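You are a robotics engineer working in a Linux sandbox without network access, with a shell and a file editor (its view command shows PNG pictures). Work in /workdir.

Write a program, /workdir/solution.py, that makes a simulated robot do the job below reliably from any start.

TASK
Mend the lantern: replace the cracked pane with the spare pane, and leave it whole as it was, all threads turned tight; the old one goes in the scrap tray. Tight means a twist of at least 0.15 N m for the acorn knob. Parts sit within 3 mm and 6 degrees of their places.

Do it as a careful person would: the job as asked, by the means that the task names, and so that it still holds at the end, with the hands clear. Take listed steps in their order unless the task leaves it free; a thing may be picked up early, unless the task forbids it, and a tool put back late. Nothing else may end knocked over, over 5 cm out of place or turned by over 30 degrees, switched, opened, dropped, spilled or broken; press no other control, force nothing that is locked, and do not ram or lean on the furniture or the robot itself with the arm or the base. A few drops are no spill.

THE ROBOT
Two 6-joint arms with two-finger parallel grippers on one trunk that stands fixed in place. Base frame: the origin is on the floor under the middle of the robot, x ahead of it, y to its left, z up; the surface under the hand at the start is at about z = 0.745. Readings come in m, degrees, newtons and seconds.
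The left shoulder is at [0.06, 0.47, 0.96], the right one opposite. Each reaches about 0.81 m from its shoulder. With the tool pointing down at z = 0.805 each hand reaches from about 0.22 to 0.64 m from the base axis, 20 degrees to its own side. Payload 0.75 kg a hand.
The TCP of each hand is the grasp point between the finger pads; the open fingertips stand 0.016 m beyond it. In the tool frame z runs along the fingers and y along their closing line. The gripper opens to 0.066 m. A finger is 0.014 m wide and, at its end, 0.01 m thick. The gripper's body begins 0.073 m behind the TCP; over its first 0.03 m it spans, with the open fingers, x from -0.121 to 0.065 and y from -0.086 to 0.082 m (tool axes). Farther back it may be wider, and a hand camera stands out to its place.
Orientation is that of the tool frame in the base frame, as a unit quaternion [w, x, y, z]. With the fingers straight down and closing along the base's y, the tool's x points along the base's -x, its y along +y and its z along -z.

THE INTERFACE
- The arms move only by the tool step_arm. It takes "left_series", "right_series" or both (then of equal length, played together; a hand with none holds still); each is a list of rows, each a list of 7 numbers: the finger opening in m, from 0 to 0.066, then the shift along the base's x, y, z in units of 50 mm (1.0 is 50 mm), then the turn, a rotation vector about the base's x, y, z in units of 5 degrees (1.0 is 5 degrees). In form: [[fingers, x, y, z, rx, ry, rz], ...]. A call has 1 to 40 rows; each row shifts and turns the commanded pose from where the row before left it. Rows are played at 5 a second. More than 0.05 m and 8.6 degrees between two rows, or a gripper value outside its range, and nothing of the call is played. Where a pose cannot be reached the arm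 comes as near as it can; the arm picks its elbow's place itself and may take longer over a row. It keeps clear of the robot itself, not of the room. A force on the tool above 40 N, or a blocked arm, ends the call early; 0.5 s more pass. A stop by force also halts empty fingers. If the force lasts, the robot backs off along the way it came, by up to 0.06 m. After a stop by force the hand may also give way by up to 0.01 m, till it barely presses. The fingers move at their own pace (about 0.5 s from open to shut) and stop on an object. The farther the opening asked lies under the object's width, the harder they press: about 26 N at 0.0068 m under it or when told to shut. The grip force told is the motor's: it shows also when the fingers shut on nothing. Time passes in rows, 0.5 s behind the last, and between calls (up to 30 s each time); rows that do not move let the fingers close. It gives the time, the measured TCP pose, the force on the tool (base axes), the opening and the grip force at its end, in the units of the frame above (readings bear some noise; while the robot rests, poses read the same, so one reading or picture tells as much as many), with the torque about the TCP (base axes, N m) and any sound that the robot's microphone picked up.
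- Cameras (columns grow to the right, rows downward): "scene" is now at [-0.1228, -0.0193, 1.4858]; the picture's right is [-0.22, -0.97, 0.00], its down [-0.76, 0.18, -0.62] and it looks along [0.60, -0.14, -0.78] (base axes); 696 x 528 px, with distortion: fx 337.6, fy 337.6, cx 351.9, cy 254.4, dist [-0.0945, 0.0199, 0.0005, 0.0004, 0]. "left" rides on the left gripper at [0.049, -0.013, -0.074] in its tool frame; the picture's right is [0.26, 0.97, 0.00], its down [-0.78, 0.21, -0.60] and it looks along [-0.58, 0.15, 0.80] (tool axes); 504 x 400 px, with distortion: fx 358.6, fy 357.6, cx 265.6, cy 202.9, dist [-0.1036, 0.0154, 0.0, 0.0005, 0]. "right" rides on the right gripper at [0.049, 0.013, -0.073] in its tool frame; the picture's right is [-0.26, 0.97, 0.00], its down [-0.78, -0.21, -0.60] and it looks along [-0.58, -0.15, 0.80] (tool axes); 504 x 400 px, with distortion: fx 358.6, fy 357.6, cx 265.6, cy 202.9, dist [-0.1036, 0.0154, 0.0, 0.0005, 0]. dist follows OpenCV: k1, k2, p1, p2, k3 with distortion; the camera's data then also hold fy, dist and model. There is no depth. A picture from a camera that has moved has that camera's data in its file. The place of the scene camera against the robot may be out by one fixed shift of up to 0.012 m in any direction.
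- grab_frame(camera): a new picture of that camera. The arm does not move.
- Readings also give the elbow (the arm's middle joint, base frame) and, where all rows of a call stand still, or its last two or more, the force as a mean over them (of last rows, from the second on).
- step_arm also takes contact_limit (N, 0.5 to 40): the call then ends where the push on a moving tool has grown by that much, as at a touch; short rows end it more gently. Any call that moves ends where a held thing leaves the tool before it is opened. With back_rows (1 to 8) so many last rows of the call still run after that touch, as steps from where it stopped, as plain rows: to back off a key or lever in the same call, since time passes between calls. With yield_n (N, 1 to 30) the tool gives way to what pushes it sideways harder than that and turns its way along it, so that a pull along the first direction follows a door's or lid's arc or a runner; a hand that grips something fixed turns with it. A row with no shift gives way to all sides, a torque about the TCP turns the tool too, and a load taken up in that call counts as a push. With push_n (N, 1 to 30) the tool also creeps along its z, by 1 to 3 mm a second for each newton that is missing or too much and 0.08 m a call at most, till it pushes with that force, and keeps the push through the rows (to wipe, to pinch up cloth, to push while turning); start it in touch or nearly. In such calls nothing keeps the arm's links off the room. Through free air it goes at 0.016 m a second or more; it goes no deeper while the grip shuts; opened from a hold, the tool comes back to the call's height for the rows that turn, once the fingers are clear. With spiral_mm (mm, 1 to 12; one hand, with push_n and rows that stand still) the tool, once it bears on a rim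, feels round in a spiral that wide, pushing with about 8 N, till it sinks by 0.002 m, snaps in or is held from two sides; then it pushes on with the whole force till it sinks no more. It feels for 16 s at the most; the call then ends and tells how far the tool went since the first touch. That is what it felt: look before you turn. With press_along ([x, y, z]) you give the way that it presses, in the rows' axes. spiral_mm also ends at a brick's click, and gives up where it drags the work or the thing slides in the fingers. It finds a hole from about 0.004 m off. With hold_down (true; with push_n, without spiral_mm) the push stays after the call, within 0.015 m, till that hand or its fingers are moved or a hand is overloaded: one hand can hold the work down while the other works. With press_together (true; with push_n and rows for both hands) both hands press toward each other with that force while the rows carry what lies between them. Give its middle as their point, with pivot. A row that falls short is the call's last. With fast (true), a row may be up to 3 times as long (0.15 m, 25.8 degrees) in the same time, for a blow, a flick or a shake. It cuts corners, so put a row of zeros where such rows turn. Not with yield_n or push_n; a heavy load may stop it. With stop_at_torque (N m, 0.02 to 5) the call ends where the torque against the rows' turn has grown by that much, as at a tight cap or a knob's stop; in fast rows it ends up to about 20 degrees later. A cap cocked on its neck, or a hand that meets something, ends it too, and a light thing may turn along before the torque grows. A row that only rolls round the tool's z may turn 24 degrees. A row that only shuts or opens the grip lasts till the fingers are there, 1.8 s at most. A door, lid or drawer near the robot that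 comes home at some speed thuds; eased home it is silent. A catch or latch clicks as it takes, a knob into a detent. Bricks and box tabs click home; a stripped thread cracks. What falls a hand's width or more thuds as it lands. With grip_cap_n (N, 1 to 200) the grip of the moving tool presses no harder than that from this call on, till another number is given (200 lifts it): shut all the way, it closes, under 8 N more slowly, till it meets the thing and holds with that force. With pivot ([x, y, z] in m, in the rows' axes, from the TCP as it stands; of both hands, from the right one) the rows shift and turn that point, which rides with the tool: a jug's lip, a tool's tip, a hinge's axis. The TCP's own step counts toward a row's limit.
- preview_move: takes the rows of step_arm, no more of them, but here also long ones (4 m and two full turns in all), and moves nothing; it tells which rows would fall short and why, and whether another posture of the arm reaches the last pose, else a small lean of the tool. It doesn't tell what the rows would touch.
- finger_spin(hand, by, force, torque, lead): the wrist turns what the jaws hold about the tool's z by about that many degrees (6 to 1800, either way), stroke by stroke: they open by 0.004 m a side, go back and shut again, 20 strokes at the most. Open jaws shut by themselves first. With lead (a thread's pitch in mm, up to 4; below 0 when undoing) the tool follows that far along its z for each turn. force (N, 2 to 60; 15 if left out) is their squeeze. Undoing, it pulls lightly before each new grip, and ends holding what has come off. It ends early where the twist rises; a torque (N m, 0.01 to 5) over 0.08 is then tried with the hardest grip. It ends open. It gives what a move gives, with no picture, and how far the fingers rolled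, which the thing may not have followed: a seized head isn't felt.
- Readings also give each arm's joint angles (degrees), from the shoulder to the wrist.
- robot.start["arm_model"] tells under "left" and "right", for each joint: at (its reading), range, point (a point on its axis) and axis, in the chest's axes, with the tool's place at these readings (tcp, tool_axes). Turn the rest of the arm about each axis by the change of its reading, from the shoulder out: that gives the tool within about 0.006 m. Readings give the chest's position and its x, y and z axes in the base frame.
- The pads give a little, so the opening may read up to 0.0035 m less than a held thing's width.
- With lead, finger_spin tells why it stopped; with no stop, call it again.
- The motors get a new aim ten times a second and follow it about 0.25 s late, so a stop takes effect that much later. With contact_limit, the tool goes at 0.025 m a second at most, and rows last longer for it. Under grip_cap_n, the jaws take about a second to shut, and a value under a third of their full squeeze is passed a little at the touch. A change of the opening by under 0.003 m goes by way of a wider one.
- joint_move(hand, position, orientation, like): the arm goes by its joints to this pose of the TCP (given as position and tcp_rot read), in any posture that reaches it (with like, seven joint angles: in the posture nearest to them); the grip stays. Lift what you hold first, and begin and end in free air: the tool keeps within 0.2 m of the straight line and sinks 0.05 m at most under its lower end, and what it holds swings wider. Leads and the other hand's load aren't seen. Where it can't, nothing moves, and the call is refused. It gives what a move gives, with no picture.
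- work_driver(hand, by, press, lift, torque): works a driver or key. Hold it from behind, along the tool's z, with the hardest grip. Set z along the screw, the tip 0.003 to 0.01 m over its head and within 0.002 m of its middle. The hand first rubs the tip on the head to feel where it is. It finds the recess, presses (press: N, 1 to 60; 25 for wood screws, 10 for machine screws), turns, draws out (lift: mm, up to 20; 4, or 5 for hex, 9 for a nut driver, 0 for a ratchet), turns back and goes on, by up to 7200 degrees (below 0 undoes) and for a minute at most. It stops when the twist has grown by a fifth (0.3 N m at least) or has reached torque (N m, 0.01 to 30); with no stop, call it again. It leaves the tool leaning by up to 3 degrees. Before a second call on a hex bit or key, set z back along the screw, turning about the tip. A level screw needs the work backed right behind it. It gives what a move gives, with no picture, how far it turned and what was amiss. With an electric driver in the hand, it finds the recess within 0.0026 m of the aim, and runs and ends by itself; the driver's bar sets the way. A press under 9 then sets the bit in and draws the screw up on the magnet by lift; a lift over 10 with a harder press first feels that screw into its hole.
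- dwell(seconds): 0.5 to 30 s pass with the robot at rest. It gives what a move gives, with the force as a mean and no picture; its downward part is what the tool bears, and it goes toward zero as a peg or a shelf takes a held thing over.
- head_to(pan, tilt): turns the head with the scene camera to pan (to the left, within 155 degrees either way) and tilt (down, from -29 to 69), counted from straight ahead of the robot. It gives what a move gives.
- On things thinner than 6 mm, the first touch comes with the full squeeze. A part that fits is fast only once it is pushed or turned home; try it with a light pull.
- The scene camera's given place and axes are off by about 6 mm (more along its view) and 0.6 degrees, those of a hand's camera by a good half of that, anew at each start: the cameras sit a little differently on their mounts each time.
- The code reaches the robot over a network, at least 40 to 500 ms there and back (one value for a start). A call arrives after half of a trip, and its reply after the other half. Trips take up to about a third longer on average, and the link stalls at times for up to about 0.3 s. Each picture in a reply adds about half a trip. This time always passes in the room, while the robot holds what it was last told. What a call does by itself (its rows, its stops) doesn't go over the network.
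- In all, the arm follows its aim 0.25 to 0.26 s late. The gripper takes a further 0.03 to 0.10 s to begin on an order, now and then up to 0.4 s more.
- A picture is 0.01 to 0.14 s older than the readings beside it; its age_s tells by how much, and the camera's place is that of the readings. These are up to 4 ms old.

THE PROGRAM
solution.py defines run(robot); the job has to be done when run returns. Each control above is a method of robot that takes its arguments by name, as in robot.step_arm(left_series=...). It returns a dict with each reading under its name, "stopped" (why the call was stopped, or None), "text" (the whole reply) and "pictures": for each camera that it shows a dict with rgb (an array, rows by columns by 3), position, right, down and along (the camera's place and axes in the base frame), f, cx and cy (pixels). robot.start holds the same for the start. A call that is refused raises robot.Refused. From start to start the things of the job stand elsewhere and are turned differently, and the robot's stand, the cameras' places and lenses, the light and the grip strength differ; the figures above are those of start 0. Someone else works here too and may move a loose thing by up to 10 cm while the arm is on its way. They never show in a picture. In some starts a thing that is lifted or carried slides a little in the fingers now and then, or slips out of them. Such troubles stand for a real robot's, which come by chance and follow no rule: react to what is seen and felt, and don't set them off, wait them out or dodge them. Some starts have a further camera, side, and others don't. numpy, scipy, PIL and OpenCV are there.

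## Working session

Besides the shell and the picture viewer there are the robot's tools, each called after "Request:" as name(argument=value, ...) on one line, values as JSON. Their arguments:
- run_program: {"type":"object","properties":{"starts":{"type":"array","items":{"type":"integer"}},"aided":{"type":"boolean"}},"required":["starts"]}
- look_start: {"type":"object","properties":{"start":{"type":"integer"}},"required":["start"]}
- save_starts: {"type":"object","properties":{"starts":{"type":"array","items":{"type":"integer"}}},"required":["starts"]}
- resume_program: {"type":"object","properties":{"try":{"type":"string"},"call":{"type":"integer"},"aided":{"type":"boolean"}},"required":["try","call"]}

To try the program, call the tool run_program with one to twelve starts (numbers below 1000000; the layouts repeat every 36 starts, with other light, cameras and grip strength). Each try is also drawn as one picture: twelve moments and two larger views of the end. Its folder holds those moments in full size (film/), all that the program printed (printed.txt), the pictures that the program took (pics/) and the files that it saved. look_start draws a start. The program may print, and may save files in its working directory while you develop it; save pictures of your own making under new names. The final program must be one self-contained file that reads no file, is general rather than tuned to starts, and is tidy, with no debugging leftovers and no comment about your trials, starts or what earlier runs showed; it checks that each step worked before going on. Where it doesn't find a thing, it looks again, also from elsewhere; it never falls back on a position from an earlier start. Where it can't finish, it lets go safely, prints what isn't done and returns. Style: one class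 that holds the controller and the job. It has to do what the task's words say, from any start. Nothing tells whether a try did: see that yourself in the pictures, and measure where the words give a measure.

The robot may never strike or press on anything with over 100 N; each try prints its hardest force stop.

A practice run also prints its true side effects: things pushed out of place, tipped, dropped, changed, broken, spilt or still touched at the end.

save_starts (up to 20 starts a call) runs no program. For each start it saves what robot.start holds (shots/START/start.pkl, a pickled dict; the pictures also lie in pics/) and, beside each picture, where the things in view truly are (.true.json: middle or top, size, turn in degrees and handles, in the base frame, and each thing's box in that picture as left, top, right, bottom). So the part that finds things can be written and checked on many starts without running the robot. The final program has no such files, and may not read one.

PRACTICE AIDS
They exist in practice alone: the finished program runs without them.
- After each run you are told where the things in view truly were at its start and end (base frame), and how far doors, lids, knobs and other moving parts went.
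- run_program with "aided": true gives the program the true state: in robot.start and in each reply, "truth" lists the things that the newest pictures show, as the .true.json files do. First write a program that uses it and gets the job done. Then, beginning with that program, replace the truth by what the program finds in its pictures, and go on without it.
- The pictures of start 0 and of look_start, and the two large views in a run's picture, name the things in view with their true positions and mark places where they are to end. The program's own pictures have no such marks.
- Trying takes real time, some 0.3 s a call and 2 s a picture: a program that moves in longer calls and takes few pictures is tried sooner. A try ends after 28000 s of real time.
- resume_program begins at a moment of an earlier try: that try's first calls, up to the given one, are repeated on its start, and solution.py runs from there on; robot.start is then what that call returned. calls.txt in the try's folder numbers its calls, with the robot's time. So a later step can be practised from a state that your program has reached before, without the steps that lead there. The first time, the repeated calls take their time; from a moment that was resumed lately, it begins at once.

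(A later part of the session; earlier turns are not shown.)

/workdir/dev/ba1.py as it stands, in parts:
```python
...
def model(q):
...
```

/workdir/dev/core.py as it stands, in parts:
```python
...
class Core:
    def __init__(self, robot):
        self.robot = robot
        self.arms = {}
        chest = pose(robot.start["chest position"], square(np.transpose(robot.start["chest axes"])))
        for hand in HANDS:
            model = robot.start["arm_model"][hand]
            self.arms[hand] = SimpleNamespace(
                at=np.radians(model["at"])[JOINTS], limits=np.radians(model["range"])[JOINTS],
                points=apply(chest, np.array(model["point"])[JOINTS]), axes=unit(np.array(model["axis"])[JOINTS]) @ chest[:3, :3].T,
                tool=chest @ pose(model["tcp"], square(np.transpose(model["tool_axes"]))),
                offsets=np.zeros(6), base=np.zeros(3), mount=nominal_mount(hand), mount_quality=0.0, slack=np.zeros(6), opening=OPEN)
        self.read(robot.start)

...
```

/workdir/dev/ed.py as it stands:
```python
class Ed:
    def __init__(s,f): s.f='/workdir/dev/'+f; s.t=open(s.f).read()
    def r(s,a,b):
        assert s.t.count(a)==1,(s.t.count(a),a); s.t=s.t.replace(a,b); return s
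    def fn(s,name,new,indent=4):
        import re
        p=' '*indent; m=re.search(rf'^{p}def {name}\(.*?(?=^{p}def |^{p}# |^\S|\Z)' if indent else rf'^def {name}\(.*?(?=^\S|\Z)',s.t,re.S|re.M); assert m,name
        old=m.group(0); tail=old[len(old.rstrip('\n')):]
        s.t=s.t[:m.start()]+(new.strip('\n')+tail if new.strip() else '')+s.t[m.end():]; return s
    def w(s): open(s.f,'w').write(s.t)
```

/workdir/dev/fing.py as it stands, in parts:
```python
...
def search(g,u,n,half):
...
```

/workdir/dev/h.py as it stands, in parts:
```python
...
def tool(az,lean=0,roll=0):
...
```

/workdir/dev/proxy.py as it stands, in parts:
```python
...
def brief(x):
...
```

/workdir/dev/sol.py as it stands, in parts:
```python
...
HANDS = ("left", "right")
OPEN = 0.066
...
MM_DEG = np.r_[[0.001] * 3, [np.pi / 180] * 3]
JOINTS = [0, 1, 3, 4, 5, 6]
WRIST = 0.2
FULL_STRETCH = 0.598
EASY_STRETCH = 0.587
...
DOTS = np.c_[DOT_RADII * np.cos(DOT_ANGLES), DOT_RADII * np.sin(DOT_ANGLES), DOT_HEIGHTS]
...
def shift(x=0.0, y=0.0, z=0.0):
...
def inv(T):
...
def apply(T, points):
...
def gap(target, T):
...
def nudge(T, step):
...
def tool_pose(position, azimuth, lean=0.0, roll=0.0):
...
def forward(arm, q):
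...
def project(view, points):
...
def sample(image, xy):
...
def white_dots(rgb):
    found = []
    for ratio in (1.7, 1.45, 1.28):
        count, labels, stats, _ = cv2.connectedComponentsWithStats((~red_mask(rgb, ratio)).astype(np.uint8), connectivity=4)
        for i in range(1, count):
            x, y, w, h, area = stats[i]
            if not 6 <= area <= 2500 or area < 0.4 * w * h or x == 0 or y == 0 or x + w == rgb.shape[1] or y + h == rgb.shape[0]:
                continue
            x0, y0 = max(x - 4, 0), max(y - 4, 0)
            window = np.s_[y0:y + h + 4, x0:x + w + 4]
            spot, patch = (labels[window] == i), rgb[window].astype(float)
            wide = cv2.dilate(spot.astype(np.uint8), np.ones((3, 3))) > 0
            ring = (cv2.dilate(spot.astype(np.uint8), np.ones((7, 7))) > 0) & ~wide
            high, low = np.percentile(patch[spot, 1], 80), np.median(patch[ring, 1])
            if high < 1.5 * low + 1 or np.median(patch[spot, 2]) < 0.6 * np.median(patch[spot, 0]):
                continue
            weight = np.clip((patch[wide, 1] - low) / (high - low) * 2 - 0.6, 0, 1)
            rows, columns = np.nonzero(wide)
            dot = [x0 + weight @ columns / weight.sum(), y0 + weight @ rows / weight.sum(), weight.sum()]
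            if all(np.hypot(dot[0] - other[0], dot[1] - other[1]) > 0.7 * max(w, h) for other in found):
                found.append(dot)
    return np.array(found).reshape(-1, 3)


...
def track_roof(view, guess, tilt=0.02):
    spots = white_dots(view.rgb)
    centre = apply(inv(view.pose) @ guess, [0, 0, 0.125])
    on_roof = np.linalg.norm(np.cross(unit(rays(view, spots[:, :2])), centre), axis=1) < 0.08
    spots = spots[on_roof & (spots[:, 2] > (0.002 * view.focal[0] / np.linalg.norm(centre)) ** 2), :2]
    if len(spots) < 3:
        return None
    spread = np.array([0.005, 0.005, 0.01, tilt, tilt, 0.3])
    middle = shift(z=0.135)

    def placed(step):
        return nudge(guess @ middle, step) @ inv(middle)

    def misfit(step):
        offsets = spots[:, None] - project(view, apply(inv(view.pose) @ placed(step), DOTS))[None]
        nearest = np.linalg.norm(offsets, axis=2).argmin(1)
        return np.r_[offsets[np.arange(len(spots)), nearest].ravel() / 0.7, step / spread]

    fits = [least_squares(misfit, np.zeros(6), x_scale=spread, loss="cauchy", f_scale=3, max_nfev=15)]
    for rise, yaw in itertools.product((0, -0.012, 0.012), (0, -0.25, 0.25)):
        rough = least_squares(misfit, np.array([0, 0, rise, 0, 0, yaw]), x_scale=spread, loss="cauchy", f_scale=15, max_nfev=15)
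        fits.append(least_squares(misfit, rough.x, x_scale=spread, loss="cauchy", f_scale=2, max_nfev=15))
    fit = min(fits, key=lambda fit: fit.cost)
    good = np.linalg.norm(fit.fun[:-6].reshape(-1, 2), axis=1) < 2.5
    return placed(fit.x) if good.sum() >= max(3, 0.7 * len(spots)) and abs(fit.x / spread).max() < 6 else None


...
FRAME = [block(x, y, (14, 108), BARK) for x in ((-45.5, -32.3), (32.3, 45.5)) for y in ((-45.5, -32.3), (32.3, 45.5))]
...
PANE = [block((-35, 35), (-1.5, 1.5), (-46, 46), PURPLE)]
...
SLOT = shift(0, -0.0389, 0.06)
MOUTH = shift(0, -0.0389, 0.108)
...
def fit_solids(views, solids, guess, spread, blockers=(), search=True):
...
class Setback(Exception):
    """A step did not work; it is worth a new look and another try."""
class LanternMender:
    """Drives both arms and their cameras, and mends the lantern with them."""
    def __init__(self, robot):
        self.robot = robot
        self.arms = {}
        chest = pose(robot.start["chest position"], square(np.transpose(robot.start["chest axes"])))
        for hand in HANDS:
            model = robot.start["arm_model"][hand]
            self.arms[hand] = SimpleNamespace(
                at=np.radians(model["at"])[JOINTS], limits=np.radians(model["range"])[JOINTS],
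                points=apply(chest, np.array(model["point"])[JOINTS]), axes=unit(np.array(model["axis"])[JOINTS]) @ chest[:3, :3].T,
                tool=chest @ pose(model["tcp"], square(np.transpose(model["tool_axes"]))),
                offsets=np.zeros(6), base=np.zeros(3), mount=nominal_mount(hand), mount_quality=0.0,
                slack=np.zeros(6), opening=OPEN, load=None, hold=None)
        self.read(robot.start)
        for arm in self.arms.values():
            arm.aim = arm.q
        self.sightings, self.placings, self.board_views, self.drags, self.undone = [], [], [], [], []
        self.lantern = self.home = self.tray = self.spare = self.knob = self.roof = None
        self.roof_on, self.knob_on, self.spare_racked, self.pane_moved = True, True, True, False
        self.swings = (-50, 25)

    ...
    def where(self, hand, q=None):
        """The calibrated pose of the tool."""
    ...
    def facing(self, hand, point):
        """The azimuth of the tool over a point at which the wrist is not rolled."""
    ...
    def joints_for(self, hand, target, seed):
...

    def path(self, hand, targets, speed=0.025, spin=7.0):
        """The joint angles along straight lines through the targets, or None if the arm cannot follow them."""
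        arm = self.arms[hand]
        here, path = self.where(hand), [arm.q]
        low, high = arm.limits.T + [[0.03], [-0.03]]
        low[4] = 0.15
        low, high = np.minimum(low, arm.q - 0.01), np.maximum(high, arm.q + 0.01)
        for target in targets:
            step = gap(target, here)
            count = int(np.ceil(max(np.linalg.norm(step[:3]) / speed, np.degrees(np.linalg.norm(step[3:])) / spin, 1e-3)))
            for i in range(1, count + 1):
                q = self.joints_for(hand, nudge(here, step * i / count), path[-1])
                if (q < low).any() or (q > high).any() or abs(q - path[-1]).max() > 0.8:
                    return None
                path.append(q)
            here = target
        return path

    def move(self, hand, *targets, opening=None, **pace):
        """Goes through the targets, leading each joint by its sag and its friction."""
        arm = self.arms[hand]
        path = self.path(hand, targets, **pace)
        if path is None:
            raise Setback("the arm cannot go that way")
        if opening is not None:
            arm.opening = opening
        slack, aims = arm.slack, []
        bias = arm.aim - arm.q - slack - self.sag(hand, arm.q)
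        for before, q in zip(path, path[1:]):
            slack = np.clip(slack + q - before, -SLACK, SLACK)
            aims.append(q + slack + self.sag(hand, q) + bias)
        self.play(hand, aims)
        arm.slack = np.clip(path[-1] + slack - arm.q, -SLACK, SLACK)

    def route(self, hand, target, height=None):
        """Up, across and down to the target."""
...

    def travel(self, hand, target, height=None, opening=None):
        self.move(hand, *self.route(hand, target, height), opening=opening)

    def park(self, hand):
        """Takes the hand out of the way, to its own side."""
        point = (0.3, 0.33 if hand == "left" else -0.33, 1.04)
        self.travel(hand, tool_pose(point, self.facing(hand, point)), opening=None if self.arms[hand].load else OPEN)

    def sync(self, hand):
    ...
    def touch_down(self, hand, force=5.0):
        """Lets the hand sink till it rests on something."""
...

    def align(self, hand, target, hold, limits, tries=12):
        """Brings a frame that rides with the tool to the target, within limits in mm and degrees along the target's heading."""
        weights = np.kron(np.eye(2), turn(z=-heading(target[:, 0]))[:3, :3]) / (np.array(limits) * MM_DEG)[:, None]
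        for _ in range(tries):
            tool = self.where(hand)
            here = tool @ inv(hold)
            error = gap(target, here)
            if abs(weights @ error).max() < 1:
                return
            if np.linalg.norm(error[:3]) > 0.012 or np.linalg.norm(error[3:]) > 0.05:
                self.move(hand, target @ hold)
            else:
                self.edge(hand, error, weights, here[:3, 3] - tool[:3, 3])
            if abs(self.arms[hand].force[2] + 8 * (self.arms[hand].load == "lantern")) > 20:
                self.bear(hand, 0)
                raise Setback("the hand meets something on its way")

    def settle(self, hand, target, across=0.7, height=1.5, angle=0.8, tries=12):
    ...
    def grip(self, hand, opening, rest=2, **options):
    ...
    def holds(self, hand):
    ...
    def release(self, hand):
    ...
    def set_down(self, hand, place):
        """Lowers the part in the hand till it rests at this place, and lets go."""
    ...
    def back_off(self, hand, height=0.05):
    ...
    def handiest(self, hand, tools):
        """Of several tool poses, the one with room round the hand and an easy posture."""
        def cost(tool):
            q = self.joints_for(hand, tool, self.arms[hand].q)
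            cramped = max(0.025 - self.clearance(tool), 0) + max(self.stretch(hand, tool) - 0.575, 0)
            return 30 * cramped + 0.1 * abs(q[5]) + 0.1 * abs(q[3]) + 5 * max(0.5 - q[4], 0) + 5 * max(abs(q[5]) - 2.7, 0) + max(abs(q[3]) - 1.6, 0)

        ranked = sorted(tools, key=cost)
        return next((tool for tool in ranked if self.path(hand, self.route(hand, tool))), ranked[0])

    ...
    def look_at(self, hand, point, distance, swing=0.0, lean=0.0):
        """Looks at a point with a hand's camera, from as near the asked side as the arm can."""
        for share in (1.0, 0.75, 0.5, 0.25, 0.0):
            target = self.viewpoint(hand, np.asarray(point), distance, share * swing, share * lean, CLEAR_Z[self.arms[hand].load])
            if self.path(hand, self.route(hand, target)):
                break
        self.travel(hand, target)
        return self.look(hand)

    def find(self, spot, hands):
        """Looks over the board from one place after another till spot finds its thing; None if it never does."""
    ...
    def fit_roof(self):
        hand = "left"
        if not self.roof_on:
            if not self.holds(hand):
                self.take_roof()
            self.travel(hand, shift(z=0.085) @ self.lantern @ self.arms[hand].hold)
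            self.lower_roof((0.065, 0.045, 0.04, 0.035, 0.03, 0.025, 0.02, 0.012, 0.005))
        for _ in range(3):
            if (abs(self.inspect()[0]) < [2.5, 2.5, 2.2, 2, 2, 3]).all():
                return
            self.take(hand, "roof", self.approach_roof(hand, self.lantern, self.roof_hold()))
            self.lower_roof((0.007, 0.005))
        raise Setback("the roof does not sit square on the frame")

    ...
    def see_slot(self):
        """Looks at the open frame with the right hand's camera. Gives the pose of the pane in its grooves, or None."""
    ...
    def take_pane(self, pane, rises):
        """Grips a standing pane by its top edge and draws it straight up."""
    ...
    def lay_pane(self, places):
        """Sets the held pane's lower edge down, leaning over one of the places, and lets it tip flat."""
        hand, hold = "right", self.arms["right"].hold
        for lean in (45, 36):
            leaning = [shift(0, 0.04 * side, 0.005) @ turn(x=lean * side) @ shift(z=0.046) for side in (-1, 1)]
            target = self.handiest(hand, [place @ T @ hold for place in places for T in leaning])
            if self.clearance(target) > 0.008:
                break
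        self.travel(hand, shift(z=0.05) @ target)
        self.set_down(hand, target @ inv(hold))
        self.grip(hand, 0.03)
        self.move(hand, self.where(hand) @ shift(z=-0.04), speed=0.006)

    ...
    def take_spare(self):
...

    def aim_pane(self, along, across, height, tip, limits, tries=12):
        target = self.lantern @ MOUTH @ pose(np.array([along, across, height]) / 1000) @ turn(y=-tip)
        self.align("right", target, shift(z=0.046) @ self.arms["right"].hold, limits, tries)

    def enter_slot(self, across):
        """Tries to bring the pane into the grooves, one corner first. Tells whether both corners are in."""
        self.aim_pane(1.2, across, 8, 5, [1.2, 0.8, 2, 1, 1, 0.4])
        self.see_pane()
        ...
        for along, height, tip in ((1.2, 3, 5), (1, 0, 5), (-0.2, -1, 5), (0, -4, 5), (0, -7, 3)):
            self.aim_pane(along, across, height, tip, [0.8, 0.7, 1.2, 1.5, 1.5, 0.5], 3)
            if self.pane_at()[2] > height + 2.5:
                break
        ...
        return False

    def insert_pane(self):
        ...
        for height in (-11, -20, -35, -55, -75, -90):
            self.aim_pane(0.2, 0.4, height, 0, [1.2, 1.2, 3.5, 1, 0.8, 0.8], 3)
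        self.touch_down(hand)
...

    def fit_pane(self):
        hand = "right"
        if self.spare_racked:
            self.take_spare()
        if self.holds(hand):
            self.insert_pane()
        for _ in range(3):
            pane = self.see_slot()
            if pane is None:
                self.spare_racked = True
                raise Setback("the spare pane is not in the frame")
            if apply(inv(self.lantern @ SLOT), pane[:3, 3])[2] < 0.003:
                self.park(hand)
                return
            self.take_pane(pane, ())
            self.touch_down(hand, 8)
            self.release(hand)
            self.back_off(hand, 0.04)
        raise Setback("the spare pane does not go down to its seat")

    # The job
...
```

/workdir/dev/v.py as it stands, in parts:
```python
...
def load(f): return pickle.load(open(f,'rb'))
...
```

View /workdir/dev/a.png

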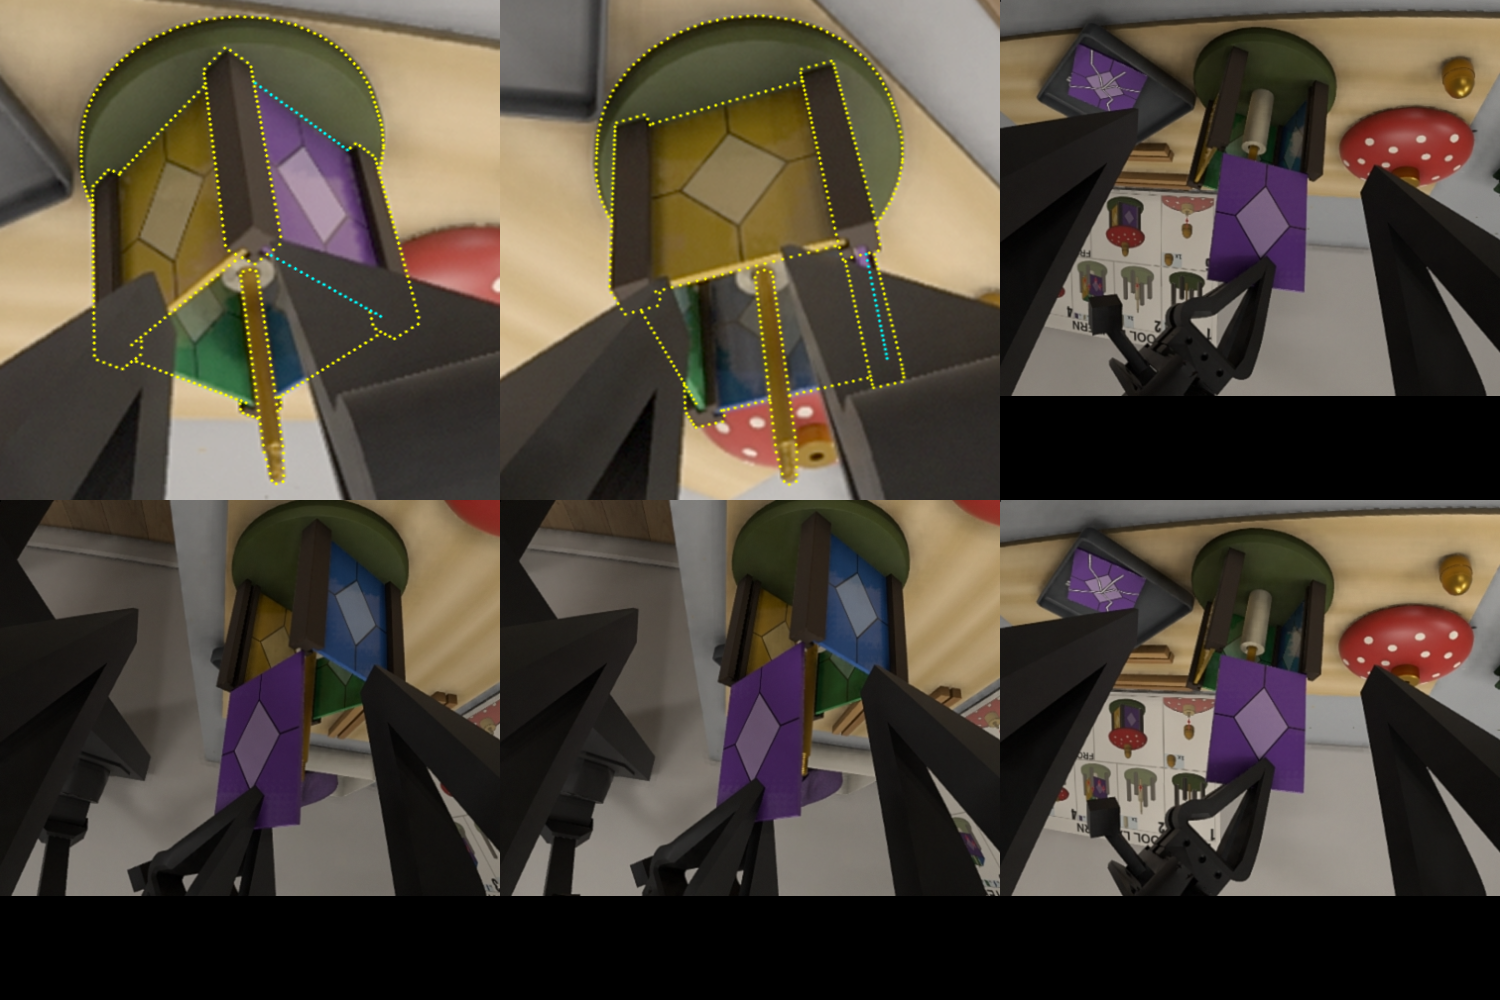

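```bash
cd /workdir/dev; cat > t38.py <<'E'
# replay pane_at from pictures' stored arms
from sol import *; from load import *; from proxy import brief
import sys,re
d=glob.glob(f'/workdir/runs/{sys.argv[1]}*')[0]+'/'
st=sorted(glob.glob(d+'state_fit_pane_*.pkl'))[0]; n0,S=pickle.load(open(st,'rb')); L=S['lantern']
fs=sorted(f for f in glob.glob(d+'c*_left.pkl') if n0<int(re.search(r'/c(\d+)_',f).group(1))<int(sys.argv[2]))
for a,b in zip(fs[0::2],fs[1::2]):
    views=[]; 
    for f in(a,b):
        v=load(f); A=v.arms['right']; tool=shift(*A.base)@forward(A,A.q+A.offsets)[0]
        fr,q=fit_solids([v],FRAME,L,[4,4,2,1,1,2],[(PANE,tool@inv(A.hold))]); v.pose=inv(tool)@L@inv(fr)@v.pose; views.append(v)
    p,q2=fit_solids(views,PANE,inv(A.hold),(2,2,2,2,2,1.5),[(FRAME,inv(tool)@L)])
    at=lambda P:(gap(inv(L@MOUTH)@tool@P@shift(z=-0.046),np.eye(4))/MM_DEG).round(1)
    print(a[-13:-9],'before',at(inv(A.hold)),'seen',at(p),round(q,2),round(q2,2))
E
python3 t38.py 041_start66 405; python3 t38.py 041_start11 390; ./rg 041_start66 293 316 90
```

```text
c281 before [ 1.  -3.  37.7 -0.3  0.5 -0.1] seen [ 1.8 -2.6 39.5 -0.6  0.4 -1.6] 0.7 0.79
c290 before [ 1.4  0.2  6.1 -0.  -5.  -0.2] seen [ 2.8  0.2  5.7  0.6 -5.2  1.4] 0.79 0.79
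c316 before [-0.6  0.9  2.3 -0.1 -4.6 -0.2] seen [-0.5  1.   2.3 -0.3 -4.4 -0.1] 0.68 0.72
c322 before [-0.6  1.1 13.5 -0.3 -4.1 -0.1] seen [-0.5  0.9 13.7 -0.2 -4.3 -0.3] 0.8 0.73
c328 before [ 0.3  0.6 10.9 -0.2 -4.5 -0.3] seen [ 0.4  0.7 10.9 -0.2 -4.6 -0.3] 0.67 0.77
c339 before [ 0.2  0.4  2.3 -0.3 -4.5 -0.2] seen [-0.3  0.3  2.2 -0.2 -4.3 -0.1] 0.79 0.72
c345 before [-0.6  0.3 10.4 -0.2 -4.  -0.1] seen [-0.3  0.3 10.5 -0.3 -4.1 -0.2] 0.7 0.75
c352 before [ 1.6  0.6  6.3 -0.1 -4.5 -0.1] seen [ 1.2  0.8  6.4  0.  -4.5 -0.3] 0.8 0.8
c362 before [ 0.7  0.7  3.5 -0.1 -4.4 -0.4] seen [ 0.9  0.4  3.4 -0.1 -4.4 -0.3] 0.68 0.76
c370 before [ 0.6  0.  14.  -0.1 -4.3 -0.2] seen [ 0.7  0.3 14.1 -0.2 -4.1 -0.1] 0.81 0.75
c378 before [ 1.   0.6  7.2 -0.  -4.2 -0.1] seen [ 1.1  0.4  7.2 -0.1 -4.3 -0.1] 0.68 0.76
c398 before [-0.2 -0.4 -6.2 -0.2 -3.9 -0.2] seen [ 0.8  1.  -6.3 -0.  -3.9  0.7] 0.81 0.78
c309 before [-4.1 -1.7 34.4  0.1  0.7  0.2] seen [-6.2  2.1 35.7  0.7  1.3  2.2] 0.73 0.85
c317 before [ 1.8 -0.8  6.5  0.1 -4.8  0.1] seen [ 1.6 -0.6  6.6  0.2 -4.6  0.3] 0.83 0.7
c345 before [-1.6  0.6 -3.8  0.2 -3.1 -0.5] seen [ 0.6  0.8 -3.5  0.1 -4.5 -0.1] 0.73 0.68
c351 before [ 0.4  2.8 13.   0.2 -4.2 -0.1] seen [ 0.5  2.7 13.1  0.1 -4.3 -0.4] 0.79 0.68
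c363 before [-0.1 -0.2 10.2  0.3 -4.   0.1] seen [-0.1 -0.4  9.9  0.4 -4.2 -0.1] 0.71 0.68
#293 R 2 p=408.8 107.6 952.4 F=2 4 2 Tz=0.0 w=1.8 gf=33
#294 R 2 p=409.6 107.2 951.7 F=-9 -11 -3 Tz=-0.02 w=1.8 gf=33
#295 R 2 p=410.5 106.7 951.7 F=-6 -9 -3 Tz=0.02 w=1.8 gf=32
#296 R 2 p=410.6 106.8 951.8 F=-4 -7 -2 Tz=0.04 w=1.8 gf=33
#297 R 2 p=410.8 107.4 956.5 F=-8 -12 -3 Tz=0.02 w=1.8 gf=33
#298 R 2 p=411.3 108.0 957.2 F=-7 -12 -3 Tz=-0.01 w=1.8 gf=33
#299 R 2 p=411.3 107.9 953.7 F=3 4 2 Tz=0.03 w=1.8 gf=33
#300 R 2 p=411.2 107.6 952.1 F=4 6 2 Tz=0.02 w=1.8 gf=33
#301 R 2 p=411.2 107.6 951.9 F=1 2 0 Tz=0.01 w=1.8 gf=33
#302 R 2 p=411.0 107.2 951.6 F=-3 -5 -2 Tz=0.01 w=1.8 gf=33
#303 R 2 p=410.6 107.0 953.7 F=-6 -9 -4 Tz=0.03 w=1.8 gf=33
#304 R 2 p=410.6 107.1 954.0 F=-4 -8 -2 Tz=-0.01 w=1.8 gf=32
#305 R 2 p=410.6 107.1 954.2 F=-3 -4 -1 Tz=0.01 w=1.8 gf=33
#306 R 2 p=410.7 107.1 954.2 F=-5 -8 -2 Tz=0.03 w=1.8 gf=33
#307 R 2 p=411.3 108.0 953.8 F=2 0 2 Tz=-0.01 w=1.8 gf=33
#308 R 2 p=411.5 108.2 949.5 F=3 6 2 Tz=0.02 w=1.8 gf=33
#309 R 2 p=410.9 107.4 945.0 F=2 2 0 Tz=0.0 w=1.8 gf=33
#310 R 2 p=410.8 107.3 944.9 F=-3 -5 -2 Tz=-0.02 w=1.8 gf=33
#311 R 2 p=411.0 107.5 948.3 F=-5 -10 -3 Tz=-0.01 w=1.8 gf=32
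#312 R 2 p=411.6 108.2 952.8 F=-8 -13 -2 Tz=-0.03 w=1.8 gf=33
#313 R 2 p=411.9 108.7 953.1 F=-1 -3 1 Tz=0.03 w=1.8 gf=33
#314 R 4 p=411.8 108.1 949.4 F=6 11 1 Tz=0.05 w=1.8 gf=33
#315 L 2 p=244.8 142.2 962.0 F=1 -5 -0 Tz=0.11 w=65.7 gf=0
#316 pic left
```

```bash
cd /workdir/dev; grep 'inspect =' ../runs/041_start8/trace.txt; ./tt 041_start8 385 556 frame roof | awk 'NR%5==0' | cut -c1-100; ./tt 041_start9 44 62 frame; ./rg 041_start9 49 60 100
```

```text
  > inspect = ([-2.7 -0.6 -0.8 -0.  -0.1  1.2] -0.00245)
  > inspect = ([-3.3 -0.6 -1.1 -0.1  0.1  0.9] -0.0164)
  > inspect = ([-2.8 -0.5 -1.2 -0.1 -0.   0.8] -0.002445)
  > inspect = ([-2.5 -0.8 -0.9 -0.   0.2  1.6] -0.002485)
  > inspect = ([-1.5  0.1 -0.8 -0.1  0.2  1.8] -0.000425)
389 step frame [364, 17, 838] y-128.0 t0 | roof [364, 17, 900] y-127.0 t0
394 step frame [364, 17, 839] y-128.0 t0 | roof [363, 18, 891] y-127.0 t0
400 step frame [363, 17, 838] y-128.0 t0 | roof [363, 18, 887] y-127.0 t0
421 step frame [363, 18, 839] y-128.0 t0 | roof [362, 17, 893] y-128.0 t1
427 step frame [363, 17, 839] y-128.0 t0 | roof [363, 16, 893] y-128.0 t1
434 step frame [362, 17, 839] y-128.0 t0 | roof [362, 18, 889] y-128.0 t1
460 step frame [362, 18, 838] y-129.0 t0 | roof [361, 18, 892] y-128.0 t0
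466 step frame [362, 17, 839] y-129.0 t0 | roof [362, 17, 894] y-128.0 t0
478 step frame [362, 17, 838] y-129.0 t0 | roof [361, 18, 893] y-128.0 t1
505 step frame [360, 19, 838] y-129.0 t0 | roof [360, 19, 892] y-128.0 t0
512 step frame [360, 18, 839] y-129.0 t0 | roof [360, 18, 895] y-128.0 t1
521 step frame [360, 18, 839] y-129.0 t0 | roof [360, 19, 890] y-128.0 t1
44 step frame [411, 6, 838] y-120.0 t0
57 step frame [407, 10, 842] y-120.0 t1
58 step frame [410, 8, 851] y-120.0 t0
59 step frame [383, 44, 842] y-118.0 t1
61 step frame [381, 46, 839] y-118.0 t1
62 step frame [382, 45, 838] y-118.0 t0
#49 L 2 p=410.2 2.6 931.1 F=6 -8 1 Tz=-0.01 w=50.2 gf=0
#50 L 2 p=408.8 3.9 927.3 F=1 -1 -1 Tz=-0.01 w=50.2 gf=0
#51 L 2 p=408.1 4.9 928.9 F=-0 2 -3 Tz=-0.03 w=50.2 gf=0
#52 L 2 p=409.1 3.7 934.0 F=-2 3 -3 Tz=-0.03 w=50.2 gf=0
#53 L 2 p=409.2 3.6 934.4 F=1 0 -1 Tz=0.01 w=50.2 gf=0
#54 L 2 p=409.8 2.4 934.9 F=5 -7 2 Tz=-0.03 w=50.2 gf=0
#55 L 2 p=408.9 3.3 929.6 F=6 -8 2 Tz=0.0 w=50.2 gf=0
#56 L 2 grip_cap_n=200 p=408.9 3.4 929.7 F=3 -2 0 Tz=-0.03 w=23.5 gf=26
#57 L 2 p=406.4 6.5 933.5 F=-4 6 -9 Tz=-0.04 w=23.5 gf=27
#58 L 2 p=408.1 4.6 942.0 F=-2 2 -7 Tz=0.03 w=23.5 gf=28
#59 L 7 p=380.8 41.2 933.4 F=9 -11 -8 Tz=0.0 w=23.5 gf=27
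#60 pic left
!! bring_lantern #60 Setback('the roof is not where it was') @ see_roof < carry_lantern < bring_lant
bring lantern: the roof is not where it was
```

```bash
cd /workdir/dev; cat > t39.py <<'E'
from sol import *; from load import *; from sheet import sheet; from proxy import brief
v=load('/workdir/runs/041_start9/c060_left.pkl'); A=v.arms['left']; g=v.tool@inv(A.hold); print(brief(g))
sp=white_dots(v.rgb); print(sp.round(1))
im=cv2.resize(v.rgb[...,::-1],None,fx=2,fy=2)
for p in project(v,apply(inv(v.pose)@g,DOTS)): cv2.circle(im,tuple((2*p).astype(int)),4,(0,255,0),-1)
for p in sp: cv2.circle(im,tuple((2*p[:2]).astype(int)),12,(255,255,0),1)
cv2.imwrite('a.png',im[:600])
print(track_roof(v,g),track_roof(v,g,0.07))
E
python3 t39.py
```

```text
[381.2 50.4 757.3 y-118.6 t1.0]
[[136.1  35.8 693.8]
 [ 88.1  67.9 352. ]
 [412.8  71.7 638.1]
 [420.3 140.6 295.3]
 [207.6 371.3   9. ]
 [183.9 109.  356.9]
 [357.7 151.3  40.8]]
None None
```

View /workdir/dev/a.png

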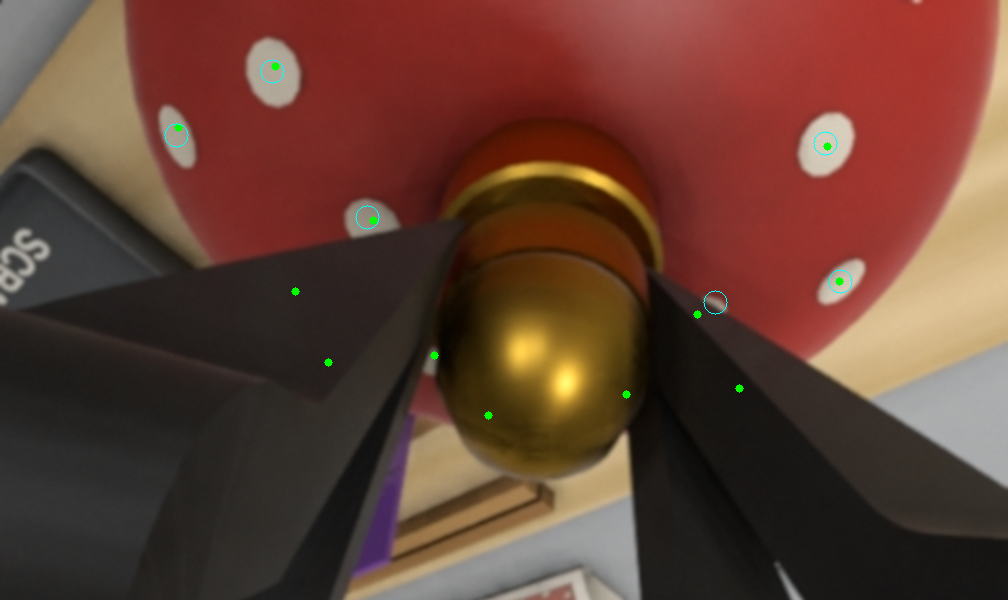

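```bash
cd /workdir/dev; cp sol.py sol_v3.py; cat > e.py <<'E'
from ed import Ed
e=Ed('top.py')
e.r('''            if high < 1.5 * low + 1 or np.median(patch[spot, 2]) < 0.6 * np.median(patch[spot, 0]):
''','''            cut_off = np.percentile(patch[ring, 0], 12) < 0.6 * np.percentile(patch[ring, 0], 65)
            if cut_off or high < 1.5 * low + 1 or np.median(patch[spot, 2]) < 0.6 * np.median(patch[spot, 0]):
''')
e.r('''max(3, 0.7 * len(spots))''','''max(3, 0.5 * len(spots) + 0.9)''')
e.w()
e=Ed('cls.py')
e.fn('path','''    def path(self, hand, targets, speed=0.025, spin=7.0):
        """The joint angles along straight lines through the targets, or None. At a joint's limit the tool leans instead."""
        arm = self.arms[hand]
        here, path = self.where(hand), [arm.q]
        low, high = np.minimum(arm.limits[:, 0], arm.q - 0.01), np.maximum(arm.limits[:, 1], arm.q + 0.01)
        for target in targets:
            step = gap(target, here)
            count = int(np.ceil(max(np.linalg.norm(step[:3]) / speed, np.degrees(np.linalg.norm(step[3:])) / spin, 1e-3)))
            for i in range(1, count + 1):
                q = self.joints_for(hand, nudge(here, step * i / count), path[-1])
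                if (q < low).any() or (q > high).any():
                    T = forward(arm, q)[0]
                    fit = least_squares(lambda q: gap(T, forward(arm, q)[0]) / [0.1, 0.1, 0.1, 5, 5, 5], path[-1], bounds=(low - 1e-6, high + 1e-6))
                    q = fit.x
                    if np.linalg.norm(fit.fun) > 0.1:
                        return None
                if abs(q - path[-1]).max() > 0.8:
                    return None
                path.append(q)
            here = target
        return path

    def can_reach(self, hand, target):
        """Whether the arm can travel to the target with no joint at its limit there."""
        path, limits = self.path(hand, self.route(hand, target)), self.arms[hand].limits
        return path is not None and abs(path[-1][:, None] - limits).min() > 0.005''')
e.r('''limits=np.radians(model["range"])[JOINTS],''','''limits=np.radians(model["range"])[JOINTS] + LIMIT_MARGINS,''')
e.r('''if self.path(hand, self.route(hand, tool))), ranked[0])''','''if self.can_reach(hand, tool)), ranked[0])''')
e.r('''            if self.path(hand, self.route(hand, target)):
                break
        self.travel(hand, target)''','''            if self.can_reach(hand, target):
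                break
        self.travel(hand, target, opening=OPEN)''')
e.fn('travel','''    def travel(self, hand, target, height=None, opening=None):
        """Goes to the target over the top of everything. Empty fingers take the opening once they are up."""
        arm, above = self.arms[hand], self.route(hand, target, height)[0]
        if opening is not None and arm.load is None:
            if opening > arm.opening and above[2, 3] > self.where(hand)[2, 3] + 0.02:
                self.move(hand, above)
            arm.opening = opening
        self.move(hand, *self.route(hand, target, height))''')
e.r('''opening=None if self.arms[hand].load else OPEN)''','''opening=OPEN)''')
e.r('''    def move(self, hand, *targets, opening=None, **pace):''','''    def move(self, hand, *targets, **pace):''')
e.r('''        if opening is not None:
            arm.opening = opening
        slack, aims''','''        slack, aims''')
e.r('''    def align(self, hand, target, hold, limits, tries=12):''','''    def align(self, hand, target, hold, limits, tries=12, only_down=False):''')
e.r('''            error = gap(target, here)
''','''            error = gap(target, here)
            error[2] = min(error[2], 0) if only_down else error[2]
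''')
e.r('''tip, limits, tries=12):''','''tip, limits, tries=12, only_down=False):''')
e.r('''self.arms["right"].hold, limits, tries)''','''self.arms["right"].hold, limits, tries, only_down)''')
e.r('''            self.aim_pane(along, across, height, tip, [0.8, 0.7, 1.2, 1.5, 1.5, 0.5], 3)
''','''            self.aim_pane(along, across, height, tip, [0.8, 0.7, 1.2, 1.5, 1.5, 0.5], 4, only_down=True)
''')
e.r('''[1.2, 1.2, 3.5, 1, 0.8, 0.8], 3)''','''[1.2, 1.2, 3.5, 1, 0.8, 0.8], 3, only_down=True)''')
e.r('''[2.5, 2.5, 2.2, 2, 2, 3]''','''[6, 6, 2.6, 2, 2, 3.5]''')
e.r('''        self.set_down(hand, target @ inv(hold))
        self.grip(hand, 0.03)
''','''        self.settle(hand, shift(z=0.002) @ target, 3, 2, 3, tries=4)
        self.release(hand)
        self.grip(hand, 0.03)
''')
e.fn('fit_pane','''    def fit_pane(self):
        hand = "right"
        if self.spare_racked:
            self.take_spare()
        if self.holds(hand):
            self.insert_pane()
        for _ in range(3):
            pane = self.see_slot()
            if pane is None:
                self.spare = self.find(self.spot_spare, HANDS[::-1])
                self.spare_racked = self.spare is not None
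                raise Setback("the spare pane is not seen in the frame")
            if apply(inv(self.lantern @ SLOT), pane[:3, 3])[2] < 0.003:
                self.park(hand)
                return
            self.take_pane(pane, ())
            self.touch_down(hand, 8)
            self.release(hand)
            self.back_off(hand, 0.04)
        raise Setback("the spare pane does not go down to its seat")''')
e.w()
Ed('top.py').r('''WRIST = 0.2
''','''LIMIT_MARGINS = np.radians([[3, -3], [3, -3], [3, -3], [3, -3], [114, -3], [3, -3]])
WRIST = 0.2
''').w()
E
python3 e.py && ./mk; cat > t40.py <<'E'
from sol import *; from load import *; from proxy import brief
import sol_v3,time
n,S=pickle.load(open('/workdir/runs/041_start7/state_scrap_pane_225.pkl','rb')); j=LanternMender.__new__(LanternMender); j.__dict__.update(S)
A=j.arms['right']; A.limits=A.limits+LIMIT_MARGINS; A.q=np.radians([21,61.5,46.8,24.4,103.8,-56.1]); t=time.time()
p=j.path('right',j.route('right',tool_pose((0.3,-0.33,1.04),j.facing('right',(0.3,-0.33))))); print(time.time()-t); print(np.degrees(p).round(0)[:14]); print([round(j.where('right',q)[2,3],3) for q in p])
import random
fs=sorted(glob.glob('/workdir/runs/04[01]*/c*left.pkl')); random.seed(1); a=[]
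for f in random.sample(fs,150):
    v=load(f); a.append((len(sol_v3.white_dots(v.rgb)),len(white_dots(v.rgb))))
a=np.array(a); print(a.sum(0),[tuple(x) for x in a.tolist() if x[0]!=x[1]])
E
python3 t40.py; python3 t39.py | tail -9
```

```text
0.1412341594696045
[[ 21.  62.  47.  24. 104. -56.]
 [ 21.  59.  47.  25. 106. -55.]
 [ 21.  57.  46.  25. 108. -54.]
 [ 21.  56.  45.  26. 111. -52.]
 [ 21.  55.  43.  26. 113. -50.]
 [ 21.  54.  40.  27. 117. -48.]
 [ 21.  53.  36.  28. 120. -46.]
 [ 21.  53.  32.  30. 123. -43.]
 [ 21.  50.  34.  30. 123. -42.]
 [ 21.  41.  48.  25. 116. -42.]
 [ 21.  31.  62.  22. 109. -40.]
 [ 22.  23.  73.  19. 102. -37.]
 [ 22.  16.  81.  16.  97. -32.]
 [ 23.   9.  89.  12.  93. -27.]]
[np.float64(0.809), np.float64(0.831), np.float64(0.854), np.float64(0.877), np.float64(0.899), np.float64(0.922), np.float64(0.945), np.float64(0.967), np.float64(0.989), np.float64(0.996), np.float64(1.001), np.float64(1.007), np.float64(1.012), np.float64(1.018), np.float64(1.023), np.float64(1.029), np.float64(1.034), np.float64(1.04), np.float64(1.04)]
[1354 1337] [(6, 5), (7, 6), (7, 5), (7, 6), (6, 5), (15, 14), (9, 8), (7, 6), (10, 9), (12, 11), (11, 10), (6, 5), (6, 5), (6, 5), (8, 6)]
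 [420.3 140.6 295.3]
 [207.6 371.3   9. ]]
[[-0.4657  0.8849 -0.0066  0.383 ]
 [-0.8849 -0.4657 -0.0027  0.0483]
 [-0.0055  0.0046  1.      0.7577]
 [ 0.      0.      0.      1.    ]] [[-0.4662  0.8846 -0.0122  0.3838]
 [-0.8847 -0.4662  0.0032  0.0475]
 [-0.0029  0.0122  0.9999  0.7578]
 [ 0.      0.      0.      1.    ]]
```

```bash
cd /workdir; ls; ls dev | head -80; wc -l dev/top.py dev/cls.py dev/sol.py; cat dev/mk; cat solution.py
```

```text
dev
pics
runs
shots
solution.py
start0
__pycache__
a.png
b.png
ba0.py
ba1.pkl
ba1.py
ba2.py
cls.py
core.py
crop.py
dots1.npy
e.py
e1.py
ed.py
err.py
err1.pkl
err19.pkl
err2.py
err26.pkl
err3.pkl
err3.py
err4.py
err5.py
fing.py
fing2.py
h.py
hdr.py
id1.py
load.py
maps.py
mk
plot.py
proxy.py
rg
roof.py
sheet.py
sm
sol.py
sol_v1.py
sol_v2.py
sol_v3.py
stub_full.py
t1.py
t10.py
t11.py
t12.py
t13.py
t14.py
t15.py
t16.py
t17.py
t18.py
t19.py
t2.py
t20.py
t21.py
t22.py
t23.py
t24.py
t25.py
t26.py
t27.py
t28.py
t29.py
t3.py
t30.py
t31.py
t32.py
t33.py
t34.py
t35.py
t36.py
t37.py
t38.py
t39.py
t4.py
t40.py
t5.py
t6.py
t7.py
   504 dev/top.py
  1028 dev/cls.py
  1532 dev/sol.py
  3064 total
#!/bin/bash
cat /workdir/dev/top.py /workdir/dev/cls.py > /workdir/dev/sol.py; cd /workdir/dev; python3 -c "import sol"; python3 -m pyflakes sol.py 2>/dev/null
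import sys; sys.path.insert(0,'/workdir/dev')
from hdr import *
def run(robot): full(robot)
```

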